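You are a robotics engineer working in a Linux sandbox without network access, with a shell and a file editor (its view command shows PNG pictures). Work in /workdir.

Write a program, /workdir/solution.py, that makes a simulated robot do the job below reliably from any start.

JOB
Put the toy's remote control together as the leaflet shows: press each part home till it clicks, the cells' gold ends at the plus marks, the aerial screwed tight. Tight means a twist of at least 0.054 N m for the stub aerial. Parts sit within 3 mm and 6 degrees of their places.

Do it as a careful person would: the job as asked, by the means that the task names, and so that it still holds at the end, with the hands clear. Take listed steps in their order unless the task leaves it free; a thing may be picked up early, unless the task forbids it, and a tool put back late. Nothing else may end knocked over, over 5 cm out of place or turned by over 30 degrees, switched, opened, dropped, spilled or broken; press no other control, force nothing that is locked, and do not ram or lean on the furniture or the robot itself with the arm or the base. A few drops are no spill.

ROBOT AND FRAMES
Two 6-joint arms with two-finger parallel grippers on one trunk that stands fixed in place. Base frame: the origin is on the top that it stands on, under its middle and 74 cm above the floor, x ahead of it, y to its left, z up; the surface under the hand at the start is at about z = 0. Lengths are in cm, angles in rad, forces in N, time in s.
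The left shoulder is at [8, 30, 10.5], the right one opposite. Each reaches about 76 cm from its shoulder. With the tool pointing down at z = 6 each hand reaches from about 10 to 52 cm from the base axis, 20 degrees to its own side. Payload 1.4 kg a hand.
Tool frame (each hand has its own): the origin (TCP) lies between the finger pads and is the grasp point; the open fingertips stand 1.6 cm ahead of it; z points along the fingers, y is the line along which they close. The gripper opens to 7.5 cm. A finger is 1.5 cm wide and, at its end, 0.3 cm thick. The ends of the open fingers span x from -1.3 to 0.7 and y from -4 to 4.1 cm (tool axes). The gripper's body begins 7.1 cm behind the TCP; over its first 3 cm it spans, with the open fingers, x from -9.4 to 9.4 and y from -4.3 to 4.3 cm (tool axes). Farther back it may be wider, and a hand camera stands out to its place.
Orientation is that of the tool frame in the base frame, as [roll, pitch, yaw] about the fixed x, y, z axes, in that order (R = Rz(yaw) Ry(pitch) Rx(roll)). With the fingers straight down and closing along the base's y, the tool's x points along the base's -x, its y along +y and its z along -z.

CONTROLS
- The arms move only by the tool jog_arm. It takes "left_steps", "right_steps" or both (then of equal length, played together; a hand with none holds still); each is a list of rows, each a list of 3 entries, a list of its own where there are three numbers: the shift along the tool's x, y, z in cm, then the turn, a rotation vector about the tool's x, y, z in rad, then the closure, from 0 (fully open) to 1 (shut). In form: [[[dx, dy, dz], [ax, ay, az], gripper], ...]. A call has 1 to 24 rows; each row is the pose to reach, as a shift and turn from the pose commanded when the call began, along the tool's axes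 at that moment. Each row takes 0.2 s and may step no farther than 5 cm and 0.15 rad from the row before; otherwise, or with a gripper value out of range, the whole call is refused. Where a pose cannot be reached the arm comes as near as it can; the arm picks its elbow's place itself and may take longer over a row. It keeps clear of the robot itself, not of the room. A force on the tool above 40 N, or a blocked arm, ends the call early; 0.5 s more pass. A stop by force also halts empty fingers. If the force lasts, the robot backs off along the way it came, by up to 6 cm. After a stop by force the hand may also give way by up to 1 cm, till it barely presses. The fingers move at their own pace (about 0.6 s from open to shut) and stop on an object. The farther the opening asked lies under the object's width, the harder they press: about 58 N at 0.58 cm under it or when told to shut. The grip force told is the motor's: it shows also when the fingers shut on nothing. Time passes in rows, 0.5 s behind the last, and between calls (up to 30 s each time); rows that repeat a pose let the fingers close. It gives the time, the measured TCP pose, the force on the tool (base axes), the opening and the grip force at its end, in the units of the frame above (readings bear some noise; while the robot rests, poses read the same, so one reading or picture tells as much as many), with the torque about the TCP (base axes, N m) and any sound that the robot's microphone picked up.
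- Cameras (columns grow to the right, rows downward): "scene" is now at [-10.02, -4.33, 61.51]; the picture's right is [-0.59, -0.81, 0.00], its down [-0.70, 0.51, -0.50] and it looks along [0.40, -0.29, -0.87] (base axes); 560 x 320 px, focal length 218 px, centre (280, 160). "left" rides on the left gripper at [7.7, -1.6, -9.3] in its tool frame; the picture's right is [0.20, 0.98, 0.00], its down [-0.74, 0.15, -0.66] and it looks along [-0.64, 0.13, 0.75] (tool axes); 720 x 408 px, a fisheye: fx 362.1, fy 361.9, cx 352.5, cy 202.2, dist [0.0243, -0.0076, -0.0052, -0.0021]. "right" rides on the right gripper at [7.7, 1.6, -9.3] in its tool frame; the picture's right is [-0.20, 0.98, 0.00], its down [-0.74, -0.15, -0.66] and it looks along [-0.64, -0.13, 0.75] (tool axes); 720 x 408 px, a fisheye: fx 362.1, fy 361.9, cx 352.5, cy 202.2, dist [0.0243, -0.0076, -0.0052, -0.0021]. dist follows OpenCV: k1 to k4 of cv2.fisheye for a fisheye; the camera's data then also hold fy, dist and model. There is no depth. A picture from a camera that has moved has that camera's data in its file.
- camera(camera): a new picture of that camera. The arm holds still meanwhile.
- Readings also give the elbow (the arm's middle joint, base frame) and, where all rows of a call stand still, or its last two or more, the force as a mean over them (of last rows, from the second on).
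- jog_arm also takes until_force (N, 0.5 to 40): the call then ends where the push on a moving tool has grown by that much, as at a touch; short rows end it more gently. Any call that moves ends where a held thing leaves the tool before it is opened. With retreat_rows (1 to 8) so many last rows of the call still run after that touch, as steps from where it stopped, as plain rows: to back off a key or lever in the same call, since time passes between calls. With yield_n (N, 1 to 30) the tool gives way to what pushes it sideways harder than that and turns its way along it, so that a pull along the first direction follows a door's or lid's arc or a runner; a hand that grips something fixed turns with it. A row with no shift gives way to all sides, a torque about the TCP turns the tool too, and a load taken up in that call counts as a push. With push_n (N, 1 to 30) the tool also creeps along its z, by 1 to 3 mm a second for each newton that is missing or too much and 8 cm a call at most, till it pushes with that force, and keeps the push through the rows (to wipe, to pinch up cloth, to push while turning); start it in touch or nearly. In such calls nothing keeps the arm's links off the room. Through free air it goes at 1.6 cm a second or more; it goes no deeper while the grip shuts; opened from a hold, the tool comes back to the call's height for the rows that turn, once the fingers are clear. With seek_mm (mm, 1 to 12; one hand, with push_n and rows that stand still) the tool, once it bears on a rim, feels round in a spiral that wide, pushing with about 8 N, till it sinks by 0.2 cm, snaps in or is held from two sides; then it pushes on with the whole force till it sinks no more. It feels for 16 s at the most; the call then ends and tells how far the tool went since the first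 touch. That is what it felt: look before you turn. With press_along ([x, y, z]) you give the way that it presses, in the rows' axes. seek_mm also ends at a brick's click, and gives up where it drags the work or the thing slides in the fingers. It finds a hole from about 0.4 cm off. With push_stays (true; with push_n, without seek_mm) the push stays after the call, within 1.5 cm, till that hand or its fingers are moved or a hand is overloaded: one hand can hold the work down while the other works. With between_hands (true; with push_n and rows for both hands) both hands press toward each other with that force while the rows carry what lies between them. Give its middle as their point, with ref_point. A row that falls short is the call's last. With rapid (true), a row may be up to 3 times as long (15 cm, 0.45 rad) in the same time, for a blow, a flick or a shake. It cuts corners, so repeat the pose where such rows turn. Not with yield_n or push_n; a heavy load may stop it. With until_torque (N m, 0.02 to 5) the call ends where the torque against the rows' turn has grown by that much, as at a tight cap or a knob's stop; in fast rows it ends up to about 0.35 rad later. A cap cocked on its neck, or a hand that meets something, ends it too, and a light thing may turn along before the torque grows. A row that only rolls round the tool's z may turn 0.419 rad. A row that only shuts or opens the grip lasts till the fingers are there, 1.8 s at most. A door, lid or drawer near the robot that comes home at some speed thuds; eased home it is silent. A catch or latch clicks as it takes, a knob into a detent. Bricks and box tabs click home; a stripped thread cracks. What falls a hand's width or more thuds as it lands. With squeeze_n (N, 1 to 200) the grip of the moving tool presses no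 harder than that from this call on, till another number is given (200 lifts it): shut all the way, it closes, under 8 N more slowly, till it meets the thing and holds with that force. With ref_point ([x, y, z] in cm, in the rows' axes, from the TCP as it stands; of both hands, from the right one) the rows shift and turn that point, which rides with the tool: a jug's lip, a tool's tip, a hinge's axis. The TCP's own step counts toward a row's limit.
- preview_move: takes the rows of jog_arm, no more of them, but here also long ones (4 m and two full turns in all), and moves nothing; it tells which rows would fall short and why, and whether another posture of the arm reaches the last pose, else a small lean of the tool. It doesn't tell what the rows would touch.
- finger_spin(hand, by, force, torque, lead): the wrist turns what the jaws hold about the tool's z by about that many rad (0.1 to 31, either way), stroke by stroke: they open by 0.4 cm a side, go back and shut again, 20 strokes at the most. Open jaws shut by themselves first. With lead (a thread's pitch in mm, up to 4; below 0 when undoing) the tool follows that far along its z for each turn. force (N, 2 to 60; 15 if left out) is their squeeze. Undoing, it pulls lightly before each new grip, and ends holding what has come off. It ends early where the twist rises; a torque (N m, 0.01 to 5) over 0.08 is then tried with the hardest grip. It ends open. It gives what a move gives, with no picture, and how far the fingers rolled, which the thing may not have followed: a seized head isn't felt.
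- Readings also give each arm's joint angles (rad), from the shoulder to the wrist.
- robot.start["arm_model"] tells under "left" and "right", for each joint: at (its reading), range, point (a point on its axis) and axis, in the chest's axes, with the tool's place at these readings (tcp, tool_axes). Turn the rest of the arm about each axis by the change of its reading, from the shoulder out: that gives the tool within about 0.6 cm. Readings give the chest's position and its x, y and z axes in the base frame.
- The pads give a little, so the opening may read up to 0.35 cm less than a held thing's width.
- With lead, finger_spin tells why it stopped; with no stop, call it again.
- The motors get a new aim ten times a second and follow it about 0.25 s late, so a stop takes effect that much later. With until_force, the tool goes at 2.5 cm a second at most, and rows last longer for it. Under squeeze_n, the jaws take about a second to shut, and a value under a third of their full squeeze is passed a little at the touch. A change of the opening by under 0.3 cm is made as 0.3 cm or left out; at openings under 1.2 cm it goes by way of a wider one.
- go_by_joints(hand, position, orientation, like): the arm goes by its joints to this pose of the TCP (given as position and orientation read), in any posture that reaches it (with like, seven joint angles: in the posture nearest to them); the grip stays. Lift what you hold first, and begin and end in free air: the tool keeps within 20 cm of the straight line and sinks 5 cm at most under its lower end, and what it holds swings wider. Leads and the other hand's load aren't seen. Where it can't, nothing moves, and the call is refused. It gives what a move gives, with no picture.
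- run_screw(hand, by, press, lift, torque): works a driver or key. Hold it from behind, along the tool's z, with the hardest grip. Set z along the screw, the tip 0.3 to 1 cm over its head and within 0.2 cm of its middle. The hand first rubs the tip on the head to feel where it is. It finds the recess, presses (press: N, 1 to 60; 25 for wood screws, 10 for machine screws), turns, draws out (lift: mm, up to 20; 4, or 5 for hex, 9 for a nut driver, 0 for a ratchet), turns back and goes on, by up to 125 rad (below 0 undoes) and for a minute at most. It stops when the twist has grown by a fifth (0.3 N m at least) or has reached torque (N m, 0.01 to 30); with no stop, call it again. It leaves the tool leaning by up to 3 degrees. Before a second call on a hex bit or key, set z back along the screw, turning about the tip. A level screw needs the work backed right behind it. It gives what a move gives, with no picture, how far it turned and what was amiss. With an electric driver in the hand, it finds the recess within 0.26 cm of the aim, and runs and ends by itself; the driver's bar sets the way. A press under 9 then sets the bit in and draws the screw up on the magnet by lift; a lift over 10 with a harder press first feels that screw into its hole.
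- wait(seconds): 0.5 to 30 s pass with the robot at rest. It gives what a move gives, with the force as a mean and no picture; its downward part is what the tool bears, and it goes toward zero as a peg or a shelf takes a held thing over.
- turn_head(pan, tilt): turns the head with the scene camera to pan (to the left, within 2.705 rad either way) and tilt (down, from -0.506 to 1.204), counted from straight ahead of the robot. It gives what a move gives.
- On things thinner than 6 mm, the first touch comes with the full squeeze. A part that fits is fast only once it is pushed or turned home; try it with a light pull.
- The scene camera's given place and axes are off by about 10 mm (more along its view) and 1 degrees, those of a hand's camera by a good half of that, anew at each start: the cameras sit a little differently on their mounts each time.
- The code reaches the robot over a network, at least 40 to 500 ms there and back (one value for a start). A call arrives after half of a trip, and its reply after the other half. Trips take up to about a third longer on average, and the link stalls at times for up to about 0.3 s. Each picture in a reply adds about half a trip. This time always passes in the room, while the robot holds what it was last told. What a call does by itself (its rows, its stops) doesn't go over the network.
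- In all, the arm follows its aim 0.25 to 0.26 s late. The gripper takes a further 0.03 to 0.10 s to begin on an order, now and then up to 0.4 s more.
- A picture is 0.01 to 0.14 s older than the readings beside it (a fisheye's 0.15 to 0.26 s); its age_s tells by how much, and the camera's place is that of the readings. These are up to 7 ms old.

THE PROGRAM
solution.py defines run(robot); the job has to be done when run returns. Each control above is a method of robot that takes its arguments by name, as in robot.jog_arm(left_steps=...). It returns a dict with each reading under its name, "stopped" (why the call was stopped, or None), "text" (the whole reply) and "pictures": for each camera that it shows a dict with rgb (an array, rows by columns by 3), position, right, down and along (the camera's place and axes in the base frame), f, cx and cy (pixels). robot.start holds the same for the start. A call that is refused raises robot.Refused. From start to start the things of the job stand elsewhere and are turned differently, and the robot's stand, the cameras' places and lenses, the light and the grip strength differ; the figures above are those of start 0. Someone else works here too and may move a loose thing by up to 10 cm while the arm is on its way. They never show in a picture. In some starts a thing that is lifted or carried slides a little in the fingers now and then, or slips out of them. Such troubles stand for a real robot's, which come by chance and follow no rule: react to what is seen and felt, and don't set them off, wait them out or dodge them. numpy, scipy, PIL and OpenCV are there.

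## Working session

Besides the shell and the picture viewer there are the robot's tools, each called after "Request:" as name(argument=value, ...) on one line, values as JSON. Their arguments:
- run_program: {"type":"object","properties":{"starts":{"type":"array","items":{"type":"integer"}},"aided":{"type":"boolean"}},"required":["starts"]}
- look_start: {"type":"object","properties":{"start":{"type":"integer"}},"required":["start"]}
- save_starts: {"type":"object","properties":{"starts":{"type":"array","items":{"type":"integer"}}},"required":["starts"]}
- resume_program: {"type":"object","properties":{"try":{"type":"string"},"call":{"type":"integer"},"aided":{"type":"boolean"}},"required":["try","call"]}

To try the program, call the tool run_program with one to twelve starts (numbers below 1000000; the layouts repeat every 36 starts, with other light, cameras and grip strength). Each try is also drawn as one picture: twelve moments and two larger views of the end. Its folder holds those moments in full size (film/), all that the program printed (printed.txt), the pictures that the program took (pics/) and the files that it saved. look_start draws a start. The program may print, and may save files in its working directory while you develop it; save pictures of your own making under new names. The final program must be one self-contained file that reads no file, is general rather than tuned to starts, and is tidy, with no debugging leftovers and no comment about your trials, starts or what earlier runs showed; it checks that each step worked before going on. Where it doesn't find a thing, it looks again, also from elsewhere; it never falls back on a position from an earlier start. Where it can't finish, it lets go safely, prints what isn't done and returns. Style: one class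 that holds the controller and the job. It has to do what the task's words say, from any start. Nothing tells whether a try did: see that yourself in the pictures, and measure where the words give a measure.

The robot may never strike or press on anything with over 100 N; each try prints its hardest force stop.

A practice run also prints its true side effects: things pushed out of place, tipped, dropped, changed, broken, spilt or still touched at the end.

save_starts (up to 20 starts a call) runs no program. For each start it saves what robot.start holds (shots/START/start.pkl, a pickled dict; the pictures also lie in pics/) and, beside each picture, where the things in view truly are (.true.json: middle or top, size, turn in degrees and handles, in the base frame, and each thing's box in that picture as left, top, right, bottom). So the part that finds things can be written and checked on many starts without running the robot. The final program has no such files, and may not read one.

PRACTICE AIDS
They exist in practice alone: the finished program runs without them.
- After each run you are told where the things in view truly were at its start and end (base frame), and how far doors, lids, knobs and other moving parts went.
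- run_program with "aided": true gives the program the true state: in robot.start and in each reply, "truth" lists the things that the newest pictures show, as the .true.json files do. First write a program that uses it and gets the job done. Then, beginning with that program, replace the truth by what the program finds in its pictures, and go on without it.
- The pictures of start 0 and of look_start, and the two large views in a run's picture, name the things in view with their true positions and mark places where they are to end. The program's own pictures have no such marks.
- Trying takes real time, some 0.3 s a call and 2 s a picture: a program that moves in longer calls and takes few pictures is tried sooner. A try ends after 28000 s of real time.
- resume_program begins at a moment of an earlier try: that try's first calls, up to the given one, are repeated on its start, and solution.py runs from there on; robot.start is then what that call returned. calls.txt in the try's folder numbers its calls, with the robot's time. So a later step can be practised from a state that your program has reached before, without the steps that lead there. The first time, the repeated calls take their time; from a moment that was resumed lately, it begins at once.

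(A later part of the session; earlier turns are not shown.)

```bash
cd /workdir && cat src/e_motion.py src/f_look.py
```

```text
# ---------------------------------------------------------------- the controller and the job

class Assembler:
    """Drives the two arms and does the job. A step that goes wrong raises RuntimeError."""

    def __init__(self, robot):
        self.robot = robot
        self.reading = robot.start
        self.random = np.random.default_rng(1)
        self.arms = {}
        for hand in HANDS:
            arm = self.arms[hand] = arm_of(robot.start["arm_model"][hand], np.array(robot.start["chest position"]))
            arm.hand, arm.closure, arm.held, arm.spread = hand, 0.0, None, np.eye(6) * 0.035 ** 2
        self.things, self.sightings, self.groups = [], [], 0
        self.room = [(flat(-2, 0), (-5, -5, 0), (5, 5, 2.5)), (flat(-2, 0), (-5, -2.5, 0), (2.5, 2.5, 70))]
        self.room += [(flat(*arm.points[0, :2]), (-4, -10.5, 0), (4, 10.5, 2)) for arm in self.arms.values()]

    # ------------------------------------------------------------ where the arms are

    def other(self, arm):
        return self.arms[HANDS[1 - HANDS.index(arm.hand)]]

    def joints(self, arm):
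        """The true joint angles as far as they are known: the readings and the fitted offsets."""
        return backward(arm, tool_of(self.reading, arm.hand)) + arm.bias

    def tool(self, arm):
        return forward(arm, self.joints(arm))

    def opening(self, arm):
        return self.reading[arm.hand + "_opening"]

    def boxes(self, skip=()):
        return [(t.pose, t.kind.low, t.box_top if t.name == "case" else t.kind.high)
                for t in self.things if t.pose is not None and t.holder is None and not any(t is s for s in skip)]

    def balls(self, arm, joints, opening=None):
        """Centres and radii of balls around the links and the gripper's body."""
        body, _ = hand_balls(arm.hand, self.opening(arm) if opening is None else opening)
        links, tools = arm_balls(arm, joints)
        return np.concatenate([links, carry_all(tools, body[:, :3])], -2), np.r_[arm.radii, body[:, 3]]

    def clearance(self, arm, joints, opening=None, skip=(), load=True, partner=True):
        """Two gaps for each posture: of the whole arm from the room, and of the fingers and load from the parts."""
        opening = self.opening(arm) if opening is None else opening
        joints = np.where(np.isnan(joints), arm.home, joints)
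        centres, radii = self.balls(arm, joints, opening)
        tips = hand_balls(arm.hand, opening)[1]
        if load and arm.held is not None:
            part = arm.held.kind
            grid = lattice(np.eye(3), (part.high - part.low) / 2, (4, 1, 1)) + (part.high + part.low) / 2
            tips = np.vstack([tips, np.c_[carry(arm.held.in_tool, grid), np.zeros(len(grid))]])
        ends = carry_all(forward(arm, joints), tips[:, :3])
        boxes = self.boxes(skip)
        moving, sizes = np.concatenate([centres[:, 1:], ends], 1), np.r_[radii[1:], tips[:, 3]]
        links = len(arm.radii)
        hand, upper = slice(links - 1, None), np.flatnonzero(arm.links < 2)
        gaps = [(box_gaps(self.room, moving) - sizes).min(1),
                (np.minimum(box_gaps(boxes, centres[:, 1:]), centres[:, 1:, 2]) - radii[1:]).min(1),
                ball_gaps(moving[:, hand], sizes[hand], centres[:, upper], radii[upper]) - 1,
                (centres[:, 4, :2] - arm.points[0, :2]) @ (1, 1j) * np.exp(-1j * joints[:, 0]) - 8]
        other = self.other(arm)
        others, other_radii = self.balls(other, self.joints(other))
        if partner:
            other_tips = hand_balls(other.hand, self.opening(other))[1][::3]
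            others = np.vstack([others, carry(self.tool(other), other_tips[:, :3])])
            gaps.append(ball_gaps(moving, sizes, others, np.r_[other_radii, other_tips[:, 3]]) - 1)
        else:
            gaps.append(ball_gaps(moving, sizes, others[:1], other_radii[:1]) - 2)
        near = (np.minimum(box_gaps(boxes, ends), ends[..., 2] + (len(skip) > 0) * 9) - tips[:, 3]).min(1)
        return np.real(gaps).min(0), near

    # ------------------------------------------------------------ moving

    def call(self, control, **arguments):
        try:
            reply = getattr(self.robot, control)(**arguments)
        except self.robot.Refused as refusal:
            raise RuntimeError(f"{control} was refused: {refusal}") from None
        if "left_position" in reply:
            self.reading = reply
        return reply

    def jog(self, arm, rows, **options):
        """Plays rows of twists along the tool's axes."""
        steps = [[[float(v) for v in row[:3]], [float(v) for v in row[3:]], float(arm.closure)] for row in rows]
        return self.call("jog_arm", **{arm.hand + "_steps": steps}, **options)

    def play(self, arm, path, stride=3.5, **options):
        """Follows a dense path of true joint angles that begins where the arm is."""
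        poses = forward(arm, path - arm.bias)
        start, rows = poses[0], paced(poses, stride)
        while rows:
            reply = self.jog(arm, [offset(start, row) for row in rows[:24]], **options)
            if reply["stopped"] or "out of reach" in reply["text"]:
                return False
            start, rows = rows[:24][-1], rows[24:]
        return True

    def move(self, arm, goal, stride=2.0, within=0.25, **options):
        """Moves the tool straight to a pose and corrects what the readings show it has missed."""
        for _ in range(4):
            miss = offset(self.tool(arm), goal)
            count = int(max(np.linalg.norm(miss[:3]), 20 * np.linalg.norm(miss[3:]))) + 1
            path = backward(arm, glide(self.tool(arm), goal, count))
            if leeway(arm, path).min() < -0.01:
                raise RuntimeError("a pose is out of reach")
            if not self.play(arm, np.vstack([self.joints(arm), path]), stride, **options):
                return False
            miss = offset(self.tool(arm), goal)
            if np.linalg.norm(miss[:3]) < within and np.linalg.norm(miss[3:]) < 0.03:
                break
        return True

    def rise(self, arm, height):
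        """Lifts the tool by up to that much, as far as the arm reaches."""
        for _ in range(2):
            start = self.tool(arm)
            lifts = glide(start, shifted(start, height * EZ), 12)
            count = int(np.cumprod(leeway(arm, backward(arm, lifts)) > 0).sum())
            if not count or self.move(arm, lifts[count - 1], within=0.6):
                return

    def route(self, arm, goal, margin):
        """A joint path to the goal that keeps clear, found among random postures around the direct way."""
        start = self.joints(arm)
        needs = [min(gaps.min() - 0.3, most) for gaps, most in zip(self.clearance(arm, np.array([start, goal])), margin)]

        def free(postures):
            room, near = self.clearance(arm, postures)
            return (room >= needs[0]) & (near >= needs[1])

        def between(a, b):
            return np.linspace(a, b, int(np.max(abs(b - a) * (25, 25, 20, 12, 12, 8))) + 3)

        if free(between(start, goal)).all():
            return between(start, goal)
        shares = np.clip(self.random.uniform(-0.3, 1.3, (400, 1)), 0, 1)
        scatter = self.random.normal(size=(400, 6)) * self.random.uniform(0.1, 1, (400, 1)) * (0.4, 0.5, 0.5, 0.4, 0.2, 0.6)
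        nodes = start + shares * (goal - start) + scatter
        nodes = nodes[(leeway(arm, nodes) > 0.04) & (nodes[:, 2] > 0.7)]
        nodes = np.vstack([start, goal, nodes[free(nodes)][:70]])
        costs = np.linalg.norm((nodes[:, None] - nodes) * (1, 1, 1, 0.6, 0.6, 0.3), axis=2) + 0.1
        checked = {}
        for _ in range(400):
            before = dijkstra(costs, indices=1, return_predecessors=True)[1]
            if before[0] < 0:
                break
            legs = [(0, before[0])]
            while legs[-1][1] != 1:
                legs.append((legs[-1][1], before[legs[-1][1]]))
            for a, b in legs:
                if (a, b) not in checked:
                    checked[a, b] = free(between(nodes[a], nodes[b])).all()
                if not checked[a, b]:
                    costs[a, b] = costs[b, a] = 0
                    break
            else:
                return np.vstack([between(nodes[a], nodes[b]) for a, b in legs])
        return None

    def go(self, arm, goal):
        """Takes the arm through free air to true joint angles."""
        for _ in range(3):
            path = self.route(arm, goal, (3.0, 2.5))
            path = self.route(arm, goal, (1.2, 1.0)) if path is None else path
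            if path is not None and self.play(arm, path):
                return
            self.rise(arm, 2)
        raise RuntimeError(f"the {arm.hand} arm finds no way")

    def make_room(self, arm, postures):
        """Folds the other arm away if it stands near any of these postures."""
        other = self.other(arm)
        centres, radii = self.balls(arm, np.asarray(postures))
        centres, radii = centres.reshape(-1, 3), np.tile(radii, len(centres))
        if other.held is not None or ball_gaps(*self.balls(other, self.joints(other)), centres, radii) > 8:
            return
        parks = np.array([(yaw, swing, bend, 1.0, PI / 2, 0) for yaw in np.arange(-1.4, 1.5, 0.2)
                          for swing, bend in ((-0.7, 2.1), (-0.3, 1.7), (0.0, 1.6))])
        room, near = self.clearance(other, parks)
        gaps = np.minimum(ball_gaps(*self.balls(other, parks), centres, radii), 16)
        self.go(other, parks[np.argmax(gaps + 6 * np.minimum(room, 3) + 6 * np.minimum(near, 3) - 2 * abs(parks[:, 0]))])

    def travel(self, arm, goal):
        joints = backward(arm, goal)
        if leeway(arm, joints) < 0:
            raise RuntimeError("a pose is out of reach")
        self.make_room(arm, np.linspace(self.joints(arm), joints, 4))
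        self.go(arm, joints)

    def set_opening(self, arm, opening):
        arm.closure = float(np.clip(1 - opening / 7.5, 0, 1))
        return self.jog(arm, [np.zeros(6)])

    def grip(self, arm, force):
        arm.closure = 1.0
        self.jog(arm, [np.zeros(6)], squeeze_n=force)
        return self.jog(arm, [np.zeros(6)] * 2)

    # ------------------------------------------------------------ looking with the hands

    def calibrate_camera(self, arm, picture):
        """Finds where the camera sits on its hand from the outline of the open fingers."""
        arm.white = table_colour(picture)
        given = inverse(camera_of(picture)) @ tool_of(self.reading, arm.hand)
        shot = develop(picture, arm.white, None)
        shot.hidden[335:] = True
        fingers = finger_solids(self.opening(arm))
        _, guess = search(shot, fingers, [DARK], given, lattice(np.eye(3), (1.2, 1.2, 1.6), (6, 6, 4)), count=600)
        result = fit([(shot, fingers, [])], guess, belief(given, [0.5, 0.5, 0.6] + [0.012] * 3), (10, 7, 5, 3, 2, 1.5))
        arm.mount = inverse(result.pose)
        return result.quality > 0.55

    def snap(self, arm):
        picture = self.call("camera", camera=arm.hand)["pictures"][arm.hand]
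        shot = develop(picture, arm.white, self.tool(arm) @ arm.mount)
        shot.arm, shot.joints = arm, self.joints(arm) - arm.bias
        shot.fingers = finger_solids(self.opening(arm)), inverse(arm.mount)
        shot.hidden = paint(shot, *shot.fingers)
        shot.hidden[345:] = True
        return shot

    def solids(self, thing):
        """A thing's solids; the case's include what has been fitted to it."""
        if thing.name != "case":
            return thing.kind.solids
        fitted = [moved(t.seated, t.kind.solids) for t in self.things if t.seated is not None]
        return sum(fitted, thing.kind.solids + thing.marks)

    def in_front(self, shot, thing):
        """What may hide a thing, with poses in the camera's frame."""
        view = inverse(shot.camera)
        others = [(t.kind.solids, view @ t.pose) for t in self.things
                  if t is not thing and t.holder is None and t.seated is None and t.pose is not None and t.seen
                  and t.name != "rest" and t.name != "case" and np.linalg.norm(t.pose[:3, 3] - thing.pose[:3, 3]) < 12]
        held = shot.arm.held
        if held is not None and held is not thing:
            others.append((held.kind.solids, inverse(shot.arm.mount) @ held.in_tool))
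        return others

    def lying_belief(self, shot, thing, T):
        """A thing lies flat, as far as the arm's own pose is known."""
        world = shot.camera @ T
        level = flat(*world[:2, 3], thing.height, yaw_of(world))
        J = np.kron(np.eye(2), level[:3, :3].T) @ jacobian(shot.arm, shot.joints + shot.arm.bias, world[:3, 3])
        own = [3, 3, 0.12, 0.01, 0.01, 0.5] if not thing.perched else [3, 3, 0.6, 0.01, 0.25, 0.5]
        spread = J @ shot.arm.spread @ J.T + np.diag(np.square(own))
        return Rec(pose=inverse(shot.camera) @ level, information=np.linalg.inv(spread), rise=np.sqrt(spread[2, 2]))

    def examine(self, shot, thing, guess, reach, turn):
        """Searches around a guessed pose, fits the best match and rates it."""
        solids, colours, period = self.solids(thing), thing.kind.colours, thing.kind.period
        if thing.name == "case":
            colours = [NAVY, ORANGE]
        view = inverse(shot.camera)
        T, others = view @ guess, self.in_front(shot, thing)
        size = (thing.kind.high - thing.kind.low)[:2].max()
        shot = Rec(**vars(shot))
        for body in others:
            shot.hidden = shot.hidden | paint(shot, *body, grow=0)
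        depth = unit(T[:3, 3]) / abs(view[:3, 2] @ unit(T[:3, 3]))
        axes = np.c_[view[:3, :2], depth]
        rise = self.lying_belief(shot, thing, T).rise
        step = 0.09 if size > 10 else 0.26
        turn = min(turn, period / 2)
        turns = np.arange(-int(turn / step), int(turn / step) + 1) * step
        score, T = search(shot, solids, colours, T, lattice(axes, (reach, reach, 0), (6, 6, 0)), turns, 150)
        results = []
        for flip in (0, PI) if turn > 2 and size > 4 else (0,):
            shifts = lattice(axes, (reach / 5, reach / 5, 1.5 * rise), (4, 4, 2 if rise > 0.3 else 0))
            score, fine = search(shot, solids, colours, T @ flat(0, 0, 0, flip), shifts,
                                 np.array([0, -1, 1]) * step / 3 if period else (0,), 400)
            result = fit([(shot, solids, [])], fine, self.lying_belief(shot, thing, fine))
            result.score = likeness(shot, probes_of(solids, result.pose, 2500), colours, result.pose[None])[0]
            result.merit = result.score + result.quality
            results.append(result)
        return max(results, key=lambda r: r.merit)

    def locate(self, shot, thing, reach=1.5, turn=0.2, anywhere=False):
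        """Finds a thing near where it was last seen, else anywhere in the picture, and notes its pose."""
        def good(result):
            world = shot.camera @ result.pose
            taken = any(t is not thing and t.kind is thing.kind and t.pose is not None and t.holder is None
                        and np.linalg.norm(t.pose[:2, 3] - world[:2, 3]) < 1.2 for t in self.things)
            return result.quality > 0.4 and result.score > 0.3 and result.count > 15 and not taken

        results = [self.examine(shot, thing, thing.pose, reach, turn if thing.seen else PI)]
        if anywhere and not (good(results[0]) and results[0].merit > 1.2):
            size = (thing.kind.high - thing.kind.low)[:2].max()
            for spot in self.patches(shot, thing)[:3]:
                results.append(self.examine(shot, thing, flat(*spot, thing.height), 0.6 + size / 4, PI))
        results = [result for result in results if good(result)]
        if not results:
            return None
        best = max(results, key=lambda r: r.merit)
        self.note(shot, thing, best)
        return best

    def patches(self, shot, thing):
        """Where patches of a thing's colours and about its size lie, the nearest to its last place first."""
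        extent = thing.kind.high - thing.kind.low
        spots = []
        for pixels in blobs(shot, thing.kind.colours, 40):
            spot = on_plane(shot.lens, shot.camera, pixels.mean(0), thing.height + min(extent[2] / 2, 0.8))
            area = len(pixels) * (np.linalg.norm(spot - shot.camera[:3, 3]) / shot.lens.focal[0]) ** 2
            if 0.15 < area / (extent[0] * max(extent[1:])) < 2.5 and np.linalg.norm(spot[:2] - thing.pose[:2, 3]) < 22:
                spots.append(spot[:2])
        return sorted(spots, key=lambda spot: np.linalg.norm(spot - thing.pose[:2, 3]))

    def note(self, shot, thing, result):
        """Takes a sighting into the things' poses and into the arm's calibration."""
        arm = shot.arm
        seen = shot.camera @ result.pose
        J = jacobian(arm, shot.joints + arm.bias, seen[:3, 3])
        doubt = np.sqrt(np.trace((J @ arm.spread @ J.T)[:2, :2]))
        if thing.group is None or np.linalg.norm(seen[:2, 3] - thing.pose[:2, 3]) > 0.8 + 2 * doubt:
            self.groups += 1
            thing.group = self.groups
        if result.quality > 0.55 and not thing.perched:
            noise = np.linalg.inv(result.information + 1e-3 * np.eye(6)) * 4 + np.diag([0.1 ** 2] * 3 + [0.006 ** 2] * 3)
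            self.sightings = self.sightings[:24] + self.sightings[24:][-50:] + [Rec(
                hand=arm.hand, joints=shot.joints, in_tool=arm.mount @ result.pose, height=thing.height,
                group=thing.group, information=np.linalg.inv(noise))]
            spread = solve_biases(self.arms, self.sightings)
            for k, hand in enumerate(HANDS):
                self.arms[hand].spread = spread[6 * k:6 * k + 6, 6 * k:6 * k + 6]
            shot.camera = forward(arm, shot.joints + arm.bias) @ arm.mount
        self.put(thing, shot.camera @ result.pose)
        thing.seen = True

    def put(self, thing, T):
        thing.pose = T
        if thing.name == "case":
            for part in self.things:
                if part.seated is not None:
                    part.pose = T @ part.seated

    def viewpoints(self, arm, point, distance, headings, leans):
        """Tool poses from which the camera has the point just beyond the fingertips."""
        sight = arm.mount[:3, :3] @ unit((0, -0.22, 1))
        bearing = np.arctan2(*(point - arm.points[0])[1::-1])
        poses = []
        for heading, lean in zip(headings, leans):
            turn = rotation(bearing * EZ) @ rotation((lean[0], -lean[1], 0)) @ rotation(heading * EZ) @ DOWN
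            poses.append(pose(point - turn @ (sight * distance + arm.mount[:3, 3]), turn))
        return np.array(poses)

    def vantage(self, arm, point, distance=20, heading=0.0, lean=(0.0, 0.1)):
        """The clear pose for a look at the point that is nearest to the one asked, or None."""
        options = np.array([(h, side, ahead) for h in np.arange(-1.8, 1.9, 0.45) for side in (0, -0.3, 0.3)
                            for ahead in (-0.3, -0.1, 0.1, 0.3, 0.5, 0.75)])
        poses = self.viewpoints(arm, point, distance, options[:, 0], options[:, 1:])
        joints = backward(arm, poses)
        room, near = self.clearance(arm, joints, partner=self.other(arm).held is not None)
        costs = 0.4 * abs(options[:, 0] - heading) + abs(options[:, 1:] - lean).sum(1) + 0.3 * np.maximum(3 - room, 0)
        costs[(leeway(arm, joints) < 0.05) | (room < 1.5) | (near < 1.5)] = np.inf
        return poses[costs.argmin()] if np.isfinite(costs.min()) else None

    def measure_held(self, shot, loose=False):
        """Fits the pose of the part in the fingers."""
        arm = shot.arm
        part, view = arm.held, inverse(arm.mount)
        solids, axes = self.solids(part), view[:3, :3]
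        T = view @ part.in_tool
        reach = 1.2 if loose else 0.3
        _, guess = search(shot, solids, part.kind.colours, T, lattice(axes, (reach, 0.1, reach / 2), (6, 1, 3 * loose)))
        sigmas = [0.5, 0.08, 0.4, 0.02, 0.25, 0.02] if loose else [0.2, 0.06, 0.1, 0.012, 0.025, 0.012]
        result = fit([(shot, solids, [])], guess, belief(T, sigmas, axes), (8, 6, 4, 2.5, 1.5) if loose else (4, 2.5, 1.5))
        result.score = likeness(shot, probes_of(solids, result.pose, 1500), part.kind.colours, result.pose[None])[0]
        result.merit = result.score + result.quality
        return result
```

```bash
cd /workdir && cat src/g_handle.py dev/devcls.py dev/x1.py dev/show.py dev/lib.py dev/mock.py; ls runs runs/012_start21 runs/012_start25
```

```text
    # ------------------------------------------------------------ picking and placing

    def awkwardness(self, arm, tools, opening, skip, lift=4.5):
        """What it costs to come straight down to each tool pose; infinite where that can't be done."""
        stack = np.stack([shifted(tools, height * EZ) for height in (0, lift / 3, lift)])
        joints = backward(arm, stack)
        slack = leeway(arm, joints).min(0)
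        costs = np.where(slack > 0.03, 4 * np.maximum(0.2 - slack, 0), np.inf)
        able = np.isfinite(costs)
        if able.any():
            room, near = [gaps.reshape(3, -1).min(0) for gaps in self.clearance(
                arm, joints[:, able].reshape(-1, 6), opening, skip, load=False, partner=self.other(arm).held is not None)]
            costs[able] += np.where((room > 0.7) & (near > 0.08),
                                    0.4 * np.maximum(3 - room, 0) + 2 * np.maximum(0.6 - near, 0), np.inf)
        return costs

    def reaches(self, arm, thing, holds, T):
        """For each hold on a thing at T: its cost and the opening to come with."""
        tools = T @ np.array([hold.tool for hold in holds])
        openings = np.minimum(holds[0].width + np.array([1.6, 0.8]), 7.5)
        costs = np.array([self.awkwardness(arm, tools, opening, [thing]) + extra for opening, extra in zip(openings, (0, 0.4))])
        return costs.min(0), openings[costs.argmin(0)]

    def plan(self, thing, goals, skip, arms=None):
        """The best arm, hold and goal for taking a thing straight to one of the goals, or None."""
        holds, plans = GRASPS[thing.name], []
        tools = np.array([hold.tool for hold in holds])
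        for arm in arms or self.arms.values():
            costs, openings = self.reaches(arm, thing, holds, thing.pose)
            costs += [hold.cost for hold in holds]
            for index, goal in enumerate(goals):
                total = costs + self.awkwardness(arm, goal @ tools, holds[0].width + 0.6, [thing] + skip)
                best = total.argmin()
                plans.append(Rec(arm=arm, hold=holds[best], opening=openings[best], goal=index, cost=total[best]))
        best = min(plans, key=lambda plan: plan.cost)
        return best if np.isfinite(best.cost) else None

    def look_at(self, arm, thing, **view):
        tool = self.vantage(arm, carry(thing.pose, (0, 0, 0.5)), **view)
        if tool is None:
            return None
        self.travel(arm, tool)
        return self.locate(self.snap(arm), thing, 3.0, 0.3, anywhere=True)

    def pick(self, arm, thing, hold, opening, force=30):
        self.set_opening(arm, opening)
        self.travel(arm, shifted(thing.pose @ hold.tool, 4.5 * EZ))
        for height in (2.2, 0.0):
            before = thing.pose
            if self.locate(self.snap(arm), thing, anywhere=True) is None:
                raise RuntimeError(f"the {thing.name} is not where it was")
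            if thing.kind.period == 0:
                thing.pose = thing.pose @ flat(0, 0, 0, yaw_of(before) - yaw_of(thing.pose))
            self.move(arm, shifted(thing.pose @ hold.tool, height * EZ), within=0.15)
        in_tool = inverse(self.tool(arm)) @ thing.pose
        self.grip(arm, force)
        if abs(self.opening(arm) - hold.width + 0.1) > 0.35:
            raise RuntimeError(f"the grip on the {thing.name} failed")
        ideal = inverse(hold.tool)
        slip = np.r_[(in_tool - ideal)[:3, 3], rotvec(in_tool[:3, :3] @ ideal[:3, :3].T)] * (1, 0, 1, 0, 1, 0)
        arm.held, thing.holder, thing.group = thing, arm.hand, None
        thing.in_tool = pose(ideal[:3, 3] + slip[:3], rotation(slip[3:]) @ ideal[:3, :3])
        self.rise(arm, 4.5)

    def check_held(self, shot):
        result = self.measure_held(shot)
        if result.merit < 1.2:
            wider = self.measure_held(shot, True)
            result = wider if wider.merit > result.merit + 0.1 else result
        shot.arm.held.in_tool = shot.arm.mount @ result.pose

    def steer(self, arm, seat, tolerance, tries=6):
        """Brings the part in the fingers to a pose in the case's frame by what the hand's camera shows of both."""
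        part = arm.held
        for attempt in range(tries + 1):
            shot = self.snap(arm)
            self.check_held(shot)
            if self.locate(shot, self.case, anywhere=True) is None:
                raise RuntimeError("the case is not where it was")
            goal = self.case.pose @ seat
            miss = offset(goal, self.tool(arm) @ part.in_tool)
            half = part.kind.high[0]
            self.trace("miss", miss)
            if np.hypot(miss[0], abs(miss[1]) + half * abs(miss[5])) < tolerance and abs(miss[2]) < 0.15 or attempt == tries:
                return miss
            self.move(arm, goal @ inverse(part.in_tool))

    def let_go(self, arm, extra=0.7):
        part = arm.held
        self.put(part, self.tool(arm) @ part.in_tool)
        self.set_opening(arm, min(self.opening(arm) + extra, 7.5))
        arm.held = part.holder = part.group = None


import pickle, time, traceback, os
np.set_printoptions(suppress=True, linewidth=200, precision=2)
TN = {'remote control case': 'case', 'parts rest': 'rest', 'circuit board': 'board', 'lever switch': 'lying switch', 'horn button': 'button', 'radio module': 'module',
      'face cover': 'face cover', 'lever knob': 'knob', 'stub aerial': 'aerial', 'battery cell': 'cell', 'battery cover': 'battery cover'}
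LOG = open('log.txt', 'w')
def log(*a):
    print(*a, file=LOG); LOG.flush()
def fmt(T): return np.r_[T[:3, 3], np.degrees(Rotation.from_matrix(T[:3, :3]).as_euler('xyz'))].round(2).tolist()
def tw(o): return f'{o[:3].round(2).tolist()} {np.degrees(o[3:]).round(1).tolist()}'
class Dev(Assembler):
    n = 0; calls = 0; truth = []
    def call(self, control, **a):
        r = super().call(control, **a); self.calls += 1
        if control == 'camera':
            self.picture = r['pictures'][a['camera']]; self.truth = r.get('truth', [])
        else:
            extra = [l for l in r['text'].split('\n') if not l.startswith(('t:', 'left_', 'right_', 'chest', 'head', 'left joints', 'right joints'))]
            if extra or r['stopped']: log('   !!', self.calls, r['stopped'], extra)
        return r
    def snap(self, arm):
        shot = super().snap(arm); shot.n = self.n; shot.truth = self.truth
        pickle.dump(dict(picture=self.picture, truth=self.truth, reading={k: v for k, v in self.reading.items() if k not in ('pictures', 'arm_model')}, hand=arm.hand, arms=self.arms, things=self.things, call=self.calls), open(f'snap{self.n:03d}.pkl', 'wb'))
        self.n += 1
        return shot
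    def locate(self, shot, thing, *a, **k):
        r = super().locate(shot, thing, *a, **k)
        log(f' loc {shot.n} c{self.calls} {shot.arm.hand[0]} {thing.name}', None if r is None else f'q{r.quality:.2f} s{r.score:.2f} n{r.count} {fmt(thing.pose)}')
        if r is not None: pickle.dump((thing.name, self.solids(thing), r.pose), open(f'fit{shot.n:03d}.pkl', 'ab'))
        return r
    def measure_held(self, shot, *a, **k):
        r = super().measure_held(shot, *a, **k); p = shot.arm.held
        log(f' held {shot.n} {p.name} {a} q{r.quality:.2f} s{r.score:.2f} n{r.count} d', tw(np.kron(np.eye(2), p.in_tool[:3, :3]) @ offset(p.in_tool, shot.arm.mount @ r.pose)), 'open', self.opening(shot.arm))
        pickle.dump((p.name, self.solids(p), r.pose), open(f'fit{shot.n:03d}.pkl', 'ab'))
        return r
    def truth_rel(self, name):
        c = [t for t in self.truth if t['name'] == 'remote control case']
        if not c: return None
        C = inverse(flat(*c[0]['centre'][:2], 0, np.radians(c[0]['yaw'])))
        out = [(carry(C, t['centre']).round(2).tolist(), t['foot_top_z'], round(float(wrap(t['yaw'] - c[0]['yaw'], 360))), t['tilt']) for t in self.truth if TN.get(t['name'], '').endswith(name)]
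        return min(out, key=lambda o: np.linalg.norm(o[0])) if out else None
    def truth_survey(self, things):
        for t in things:
            n = TN.get(t['name'])
            if t['name'] == 'remote control leaflet':
                self.room.append((flat(*t['centre'][:2], 0, np.radians(t['yaw'])), (-21, -9.6, 0), (21, 9.6, 6))); self.room.append((flat(*t['centre'][:2], 0, np.radians(t['yaw'])), (-21, -6, 0), (21, 6, 27)))
            if n is None: continue
            th = new_thing(n, {'board': 1.5, 'aerial': 0.6, 'cell': t['centre'][2]}.get(n, 0.0)); th.pose = flat(*t['centre'][:2], th.height, np.radians(t['yaw']))
            self.things.append(th)
        self.case = self.get('case')
    def get(self, name, k=0): return [t for t in self.things if t.name == name][k]
    def trace(self, what, value): log('  ', what, tw(value) if np.shape(value) == (6,) else value)
    def begin(self):
        for h, arm in self.arms.items(): log('cam', self.calibrate_camera(arm, self.robot.start['pictures'][h]))
        seen = {(t['name'], tuple(t['centre'])): t for t in self.robot.start['truth']}
        self.truth_survey(list(seen.values()))
    def tune(self, arm, thing):
        for heading, lean, dist in ((0, (0, .1), 20), (1.3, (.3, .3), 19), (-1.3, (-.3, -.1), 19), (0, (0, .5), 24), (0, (0, -0.1), 16)):
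            self.look_at(arm, thing, distance=dist, heading=heading, lean=lean); log('   bias', np.degrees(arm.bias).round(1))
    def state(self, arm, tag):
        r = self.reading; h = arm.hand
        rel = inverse(self.case.pose) @ self.tool(arm) @ arm.held.in_tool if arm.held else inverse(self.case.pose) @ self.tool(arm) @ pose((0, 0, TIP))
        log('  ', tag, f'c{self.calls}', fmt(rel), 'F', r[h + '_ft_force'], 'open', r[h + '_opening'])
def run(robot):
    d = Dev(robot)
    try:
        d.begin()
        for arm in d.arms.values(): d.tune(arm, d.case)
        for name, seat, gap in (('board', flat(0, BOARD_ROW, 1.17), 0.7), ('button', flat(0, BOARD_ROW, 1.33), 0.7), ('module', flat(-1.9, BOARD_ROW, 1.33), 0.75)):
            th = d.get(name); log('=====', name)
            arm = min(d.arms.values(), key=lambda a: np.linalg.norm(a.points[0, :2] - th.pose[:2, 3]))
            d.look_at(arm, th)
            seats = [seat] + ([seat @ flat(0, 0, 0, PI)] if name == 'module' else [])
            skip = [d.case] + [t for t in d.things if t.seated is not None]
            if name == 'button':
                plans = [(d.plan(th, [d.case.pose @ seat @ flat(0, 0, 0, a)], skip), a) for a in ROUND]; 
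                seats = [seat @ flat(0, 0, 0, a) for a in ROUND]
            p = d.plan(th, [d.case.pose @ s for s in seats], skip)
            if p is None: log('no plan'); break
            arm = p.arm; seat = seats[p.goal]; log('plan', arm.hand, p.hold.yaw, p.cost, p.opening)
            d.pick(arm, th, p.hold, p.opening)
            d.travel(arm, shifted(d.case.pose @ seat @ inverse(th.in_tool), 4.5 * EZ))
            d.steer(arm, shifted(seat, 2 * EZ), 0.3, 2)
            d.steer(arm, shifted(seat, gap * EZ), 0.05)
            log('truth', d.truth_rel(name)); d.state(arm, 'before')
            for f in (3, 3, 8, 15, 25):
                d.jog(arm, [np.zeros(6)] * 6, push_n=f); d.state(arm, f'push {f}')
                d.snap(arm); log('truth', d.truth_rel(name))
            d.let_go(arm); d.rise(arm, 4)
            th.seated = seat; d.put(d.case, d.case.pose); shot = d.snap(arm); d.locate(shot, d.case); log('truth', d.truth_rel(name))
    except Exception: log(traceback.format_exc())
# show.py run ids [scale] [crop|auto|full]
exec(open('/workdir/dev/lib.py').read())
d=sys.argv[1]; sc=float(sys.argv[3]) if len(sys.argv)>3 else 1; mode=sys.argv[4] if len(sys.argv)>4 else '100,0,620,260'; ims=[]
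for i in sys.argv[2].split(','):
    raw=i.endswith('r'); i=int(i.rstrip('r'))
    D=pickle.load(open(f'{d}/snap{i:03d}.pkl','rb')); arm=D['arms'][D['hand']]; shot=develop(D['picture'],arm.white,None); shot.hidden=paint(shot,finger_solids(D['reading'][D['hand']+'_opening']),inverse(arm.mount),0); F=[]
    try:
        f=open(f'{d}/fit{i:03d}.pkl','rb')
        while not raw: F.append(pickle.load(f))
    except (EOFError,FileNotFoundError): pass
    F=list({n:(n,s,T) for n,s,T in F}.values())
    items=[visible_edges(shot,s,T,[(b[1],b[2]) for b in F if b[0]!=n],0.12/sc).pixels for n,s,T in F]
    crop=None if mode=='auto' and items else [0,0,720,408] if mode in('full','auto') else [int(v) for v in mode.split(',')]
    ims.append(draw(D['picture']['rgb'],items[-1:] if crop is None else items,crop,sc,text=i))
cv2.imwrite('/workdir/pics/m.png',sheet(ims,1560))
import sys,pickle,glob,time,json
np_=__import__('numpy'); np_.set_printoptions(suppress=True,linewidth=200,precision=3)
for _f in sorted(glob.glob('/workdir/src/[a-d]_*.py')): exec(compile(open(_f).read(),_f,'exec'))
def tool_of(r,h): return pose(r[h+'_position'],Rotation.from_euler('xyz',r[h+'_orientation']).as_matrix())
def draw(rgb,items,crop=None,sc=3,gam=0.65,text=''):
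    im=(255*(rgb[:,:,::-1]/255.)**gam).astype(np.uint8)
    if crop is None:
        pts=np.vstack(items); crop=[max(0,int(pts[:,0].min())-12),max(0,int(pts[:,1].min())-12),int(pts[:,0].max())+12,int(pts[:,1].max())+12]
    im=cv2.resize(im[crop[1]:crop[3],crop[0]:crop[2]],None,fx=sc,fy=sc,interpolation=cv2.INTER_CUBIC)
    for uv,c in zip(items,[(0,255,255),(255,0,255),(255,255,0),(0,0,255)]*25):
        for u,v in ((uv-crop[:2]+.5)*sc-.5).round().astype(int):
            if 0<=v<im.shape[0] and 0<=u<im.shape[1]: im[v,u]=c
    cv2.putText(im,str(text),(2,12),0,0.42,(255,255,255))
    return im
def sheet(ims,W=1500):
    rows=[];cur=[];w=0
    for im in ims:
        im=im[:,:W]
        if w+im.shape[1]>W: rows.append(cur);cur=[];w=0
        cur.append(im);w+=im.shape[1]
    rows.append(cur); out=[]
    for r in rows:
        h=max(i.shape[0] for i in r); o=np.zeros((h,W,3),np.uint8); x=0
        for i in r: o[:i.shape[0],x:x+i.shape[1]]=i; x+=i.shape[1]
        out.append(o)
    return np.vstack(out)
PAL=np.array([(90,140,90),(160,40,20),(255,255,255),(0,0,0),(0,0,255),(0,130,255),(255,200,0),(0,255,0),(0,120,100),(0,230,230)],np.uint8)
def classes(shot): 
    im=PAL[shot.odds.argmax(0)]; im[shot.odds.max(0)<0.4]=(200,0,200); return im
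# local kinematic stand-in for the robot (no physics): mock.py start [program]
import sys,os,pickle,json,time
import numpy as np
os.makedirs('/tmp/mock',exist_ok=True)
START=int(sys.argv[1]); PROG=sys.argv[2] if len(sys.argv)>2 else '/workdir/solution.py'
wd=f'/tmp/mock/{START}'; os.system(f'rm -rf {wd}; mkdir -p {wd}'); os.chdir(wd)
exec(compile(open(PROG).read(),PROG,'exec'))
NAMES={'remote control case': 'case', 'parts rest': 'rest', 'circuit board': 'board', 'lever switch': 'lying switch', 'horn button': 'button', 'radio module': 'module','face cover': 'face cover', 'lever knob': 'knob', 'stub aerial': 'aerial', 'battery cell': 'cell', 'battery cover': 'battery cover'}
def layout(s):
    f='/workdir/dev/layouts.json'
    if os.path.exists(f): return json.load(open(f))[s%36]
    seen={}
    for c in ['scene','right','left']:
        for t in json.load(open(f'/workdir/shots/{s}/pics/000_{c}.true.json'))['things']: seen[(t['name'],tuple(t['centre']))]=t
    return list(seen.values())
class Mock:
    class Refused(Exception): pass
    def __init__(s,n):
        st=pickle.load(open(f'/workdir/shots/{n}/start.pkl','rb')); s.st=st; s.t=0; s.truth=layout(n); s.n=0
        s.arms={h:arm_of(st['arm_model'][h],np.array(st['chest position'])) for h in HANDS}
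        s.T={h:tool_of(st,h) for h in HANDS}; s.open={h:7.5 for h in HANDS}; s.held={h:None for h in HANDS}
        X,NOM=pickle.load(open('/workdir/dev/fing.pkl','rb'))[1:]
        s.mount={}
        for h in HANDS:
            a=Rec(hand=h); me=Rec(reading=st,opening=lambda a:7.5); Assembler.calibrate_camera(me,a,st['pictures'][h]); s.mount[h]=a.mount; setattr(s,'white'+h,a.white)
        s.obj=[]
        for t in s.truth:
            k=NAMES.get(t['name'])
            if k: s.obj.append(Rec(name=k,full=t['name'],on=None,T=flat(*t['centre'][:2],{'board':1.5,'aerial':.6,'cell':t['centre'][2]}.get(k,0),np.radians(t['yaw']))))
        s.case=[o for o in s.obj if o.name=='case'][0]
        s.start=dict(st,truth=s.truth)
    def reply(s,**k):
        r=dict(stopped=None,text='t: 0',t=s.t)
        for h in HANDS:
            r.update({h+'_position':s.T[h][:3,3].round(2).tolist(),h+'_orientation':Rotation.from_matrix(s.T[h][:3,:3]).as_euler('xyz').round(3).tolist(),h+'_opening':round(s.open[h],2),h+'_ft_force':[0,0,0],h+'_torque':[0,0,0],h+'_gripper_force':0})
        r.update(k); return r
    def jog_arm(s,left_steps=None,right_steps=None,**k):
        out={}
        for h,rows in (('left',left_steps),('right',right_steps)):
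            if not rows: continue
            if len(rows)>24: raise s.Refused('rows')
            T0=s.T[h]; prev=T0
            for d,a,g in rows:
                T=T0@pose(d,np.array(a,float)); o=offset(prev,T)
                if np.linalg.norm(o[:3])>5 or np.linalg.norm(o[3:])>(0.15 if np.linalg.norm(o[3:5])>1e-3 else 0.419) or not 0<=g<=1: raise s.Refused(f'step {o}')
                if leeway(s.arms[h],backward(s.arms[h],T))<-0.005: out['text']='out of reach'; break
                prev=s.T[h]=T; s.t+=.2
            if s.held[h]: s.held[h][0].T=T@s.held[h][1]; s.follow()
            want=7.5*(1-g)
            if s.held[h] and want>s.open[h]+.05:
                o=s.held[h][0]; s.held[h]=None; s.release(o)
            if not s.held[h]:
                if want<s.open[h]:
                    for o in s.obj:
                        K=KINDS[o.name]; p=carry(inverse(o.T)@T,(0,0,1.4))
                        if o.name!='rest' and o.on is None and (p>K.low-.1).all() and (p<K.high+.1).all():
                            w=GRASPS[o.name][0].width
                            if want<w<s.open[h]+.1: s.held[h]=(o,inverse(T)@o.T); want=w-.1; break
                s.open[h]=want
            if k.get('push_n') or k.get('until_force'): out['text']='sound: click'
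        return s.reply(**out)
    def follow(s):
        for o in s.obj:
            if o.on is not None: o.T=s.case.T@o.on
    def release(s,o):
        rel=inverse(s.case.T)@o.T
        if o.name=='lying switch' and abs(o.T[2,1])>.6: o.name='switch'; o.T=o.T@LYING; rel=inverse(s.case.T)@o.T
        if o is not s.case and abs(rel[0,3])<7.5 and abs(rel[1,3])<3.1: o.on=rel
        else: o.T=flat(*o.T[:2,3],.71*(o.name=='cell'),yaw_of(o.T)); s.follow()
    def wait(s,seconds): return s.reply()
    def camera(s,camera):
        if os.environ.get('BLIND'): return dict(stopped=None,text='',pictures={camera:None},truth=[])
        h=camera; p=dict(s.st['pictures'][h]); lens=lens_of(p); C=s.T[h]@s.mount[h]; V=inverse(C)
        rays=rays_of(lens,pixel_grid(lens).reshape(-1,2))
        sc=[(KINDS[o.name].solids+(mark_solids(2.81,1)+mark_solids(-2.81,1) if o.name=='case' else []),V@o.T) for o in s.obj if np.linalg.norm(o.T[:3,3]-C[:3,3])<40]+[(finger_solids(s.open[h]),inverse(s.mount[h]))]
        d,tag,nr,b=cast(sc,rays); tone=np.array([[t[1:4] for t in TONES if t[0]==k][0] for k in range(10)])[tag]
        L=tone[:,0]+np.where(b>=0,0.35*((nr@C[:3,:3].T)@unit((.3,.2,1))-1),0); g=L-(tone[:,1]+tone[:,2])/3
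        rgb=(np.exp(np.c_[g+tone[:,1],g,g+tone[:,2]])*getattr(s,'white'+h)-4).reshape(408,720,3)
        p['rgb']=np.clip(cv2.GaussianBlur(rgb,(0,0),.8)+np.random.randn(408,720,3),0,255).astype(np.uint8)
        return dict(stopped=None,text='',pictures={h:p},truth=[])
robot=Mock(START); t0=time.time(); run(robot); print('mock',START,'done in',round(time.time()-t0),'s; robot time',round(robot.t))
runs:
002_start1
004_start0
005_start0
006_start0
007_start23
008_start21
008_start25
008_start3
008_start32
008_start35
008_start6
009_start21
009_start3
010_start21
010_start3
010_start6
011_start21
011_start25
012_start21
012_start25

runs/012_start21:
calls.txt
film
film.png
fit000.pkl
fit001.pkl
fit002.pkl
fit003.pkl
fit004.pkl
fit005.pkl
fit006.pkl
fit007.pkl
fit008.pkl
fit009.pkl
fit010.pkl
log.txt
pics
printed.txt
snap000.pkl
snap001.pkl
snap002.pkl
snap003.pkl
snap004.pkl
snap005.pkl
snap006.pkl
snap007.pkl
snap008.pkl
snap009.pkl
snap010.pkl
snap011.pkl
solution.py

runs/012_start25:
calls.txt
film
film.png
fit000.pkl
fit001.pkl
fit002.pkl
fit003.pkl
fit004.pkl
fit005.pkl
fit006.pkl
fit007.pkl
fit008.pkl
fit009.pkl
fit010.pkl
fit011.pkl
fit012.pkl
log.txt
pics
printed.txt
snap000.pkl
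snap001.pkl
snap002.pkl
snap003.pkl
snap004.pkl
snap005.pkl
snap006.pkl
snap007.pkl
snap008.pkl
snap009.pkl
snap010.pkl
snap011.pkl
snap012.pkl
solution.py
```

```bash
cd /workdir && cat runs/012_start25/log.txt | cut -c1-260; echo ------; cat runs/012_start21/log.txt | cut -c1-260
```

```text
cam True
cam True
 loc 0 c2 l case q0.83 s0.76 n1342 [31.93, 6.24, -0.01, -0.17, -0.05, -6.4]
   bias [-0.  -0.1  0.2  1.3 -1.   0.1]
 loc 1 c4 l case q0.83 s0.78 n1464 [31.8, 6.18, -0.0, 0.04, 0.02, -5.91]
   bias [-0.  -0.4  0.6  1.2 -0.9 -0.1]
 loc 2 c6 l case q0.78 s0.83 n1310 [31.7, 6.41, -0.01, -0.15, -0.0, -6.13]
   bias [ 0.  -0.7  0.9  1.2 -0.9 -0.1]
 loc 3 c8 l case q0.80 s0.84 n1018 [31.98, 5.97, -0.12, 0.18, -0.62, -5.21]
   bias [ 0.  -0.4  0.5  1.3 -0.7 -0.7]
 loc 4 c10 l case q0.90 s0.69 n1387 [31.72, 6.53, 0.12, 0.21, 0.5, -4.76]
   bias [ 0.1 -0.6  0.8  1.  -0.9 -1.1]
 loc 5 c13 r case q0.84 s0.74 n1397 [32.01, 6.56, 0.01, -0.24, 0.07, -4.7]
   bias [ 0.7 -0.3  0.4 -0.8  0.2 -2.2]
 loc 6 c15 r case q0.62 s0.69 n1105 [32.05, 6.42, -0.03, 0.06, 0.01, -4.85]
   bias [ 0.8 -0.6  0.9 -1.   0.2 -2.2]
 loc 7 c17 r case q0.81 s0.77 n1348 [32.03, 6.49, -0.01, 0.23, -0.25, -4.24]
   bias [ 0.7 -0.5  0.7 -0.7 -0.  -2.7]
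 loc 8 c19 r case q0.65 s0.78 n944 [32.24, 6.5, -0.05, 0.23, 0.25, -4.24]
   bias [ 0.7 -0.4  0.5 -0.7 -0.  -3. ]
 loc 9 c21 r case q0.86 s0.72 n1541 [31.94, 6.48, 0.02, -0.14, 0.1, -3.74]
   bias [ 0.7 -0.5  0.7 -0.8 -0.1 -3.1]
===== board
 loc 10 c24 l board q0.68 s0.57 n402 [39.28, 28.61, 1.3, -0.39, 0.55, -86.42]
plan left 0 0.9187649535090942 3.39
 loc 11 c27 l board q0.76 s0.53 n366 [39.37, 28.64, 1.23, 0.08, 0.13, -86.74]
 loc 12 c30 l board q0.71 s0.48 n408 [39.38, 28.8, 1.38, -0.12, 0.06, -86.35]
Traceback (most recent call last):
  File "solution.py", line 1281, in run
    d.pick(arm, th, p.hold, p.opening)
    ~~~~~~^^^^^^^^^^^^^^^^^^^^^^^^^^^^
  File "solution.py", line 1165, in pick
    raise RuntimeError(f"the grip on the {thing.name} failed")
RuntimeError: the grip on the board failed

------
cam True
cam True
 loc 0 c2 l case q0.84 s0.81 n1466 [19.65, -3.13, -0.0, -0.11, 0.02, 102.64]
   bias [ 0.   0.3  0.3  0.4  1.1 -0.1]
 loc 1 c4 l case q0.79 s0.82 n1104 [19.78, -3.35, -0.01, -0.05, 0.02, 101.81]
   bias [ 0.   0.6 -0.1  0.5  1.3  0.9]
 loc 2 c6 l case q0.77 s0.76 n1343 [19.65, -3.14, -0.01, 0.32, 0.05, 101.29]
   bias [0.  0.4 0.2 0.4 1.3 1.2]
 loc 3 c8 l case q0.80 s0.81 n1026 [19.75, -3.54, -0.07, -0.39, 0.09, 102.04]
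   bias [ 0.   0.6 -0.1  0.4  1.3  0.9]
 loc 4 c11 l case q0.61 s0.72 n1059 [19.86, -3.54, -0.01, -0.74, -1.44, 102.4]
   bias [0.  0.5 0.  0.2 1.5 0.5]
 loc 5 c14 r case q0.82 s0.74 n1270 [20.51, -3.12, 0.01, 0.12, 0.09, 103.55]
   bias [-0.2 -0.3  0.1 -1.   0.   0.5]
 loc 6 c16 r case q0.79 s0.60 n1482 [20.52, -3.03, -0.06, 0.02, -0.01, 103.24]
   bias [-0.1 -0.4  0.2 -0.9 -0.   0.5]
 loc 7 c18 r case q0.78 s0.80 n1376 [20.45, -3.12, 0.1, -0.06, 0.11, 103.45]
   bias [-0.2 -0.3  0.2 -1.2 -0.1  0.8]
 loc 8 c20 r case q0.71 s0.83 n973 [20.79, -2.81, -0.07, 0.09, -0.3, 103.21]
   bias [-0.2 -0.  -0.2 -1.1 -0.1  0.4]
 loc 9 c22 r case q0.80 s0.57 n1516 [20.6, -3.11, 0.07, 0.09, 0.11, 103.66]
   bias [-0.4  0.1 -0.2 -1.2 -0.1  0.1]
===== board
 loc 10 c25 l board q0.64 s0.54 n384 [32.87, 20.47, 1.14, -0.67, 0.2, -90.77]
plan left 3.141592653589793 0.0 3.39
 loc 11 c28 l board None
Traceback (most recent call last):
  File "solution.py", line 1281, in run
    d.pick(arm, th, p.hold, p.opening)
    ~~~~~~^^^^^^^^^^^^^^^^^^^^^^^^^^^^
  File "solution.py", line 1158, in pick
    raise RuntimeError(f"the {thing.name} is not where it was")
RuntimeError: the board is not where it was
```

```bash
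cd /workdir && export OMP_NUM_THREADS=1 && python dev/show.py runs/012_start21 10,11 1.1 full && cp pics/m.png pics/m1.png && python dev/show.py runs/012_start25 10,11,12 1.05 full && python -c "
import cv2,numpy as np
a=cv2.imread('pics/m1.png');b=cv2.imread('pics/m.png');cv2.imwrite('pics/m.png',np.vstack([a,b]))"; tail -5 runs/012_start25/calls.txt | cut -c1-400; cat runs/012_start25/printed.txt | tail
```

```text
30 55.9 s camera
31 57.8 s jog_arm
32 58.6 s jog_arm
33 59.8 s jog_arm
34 60.8 s jog_arm
```

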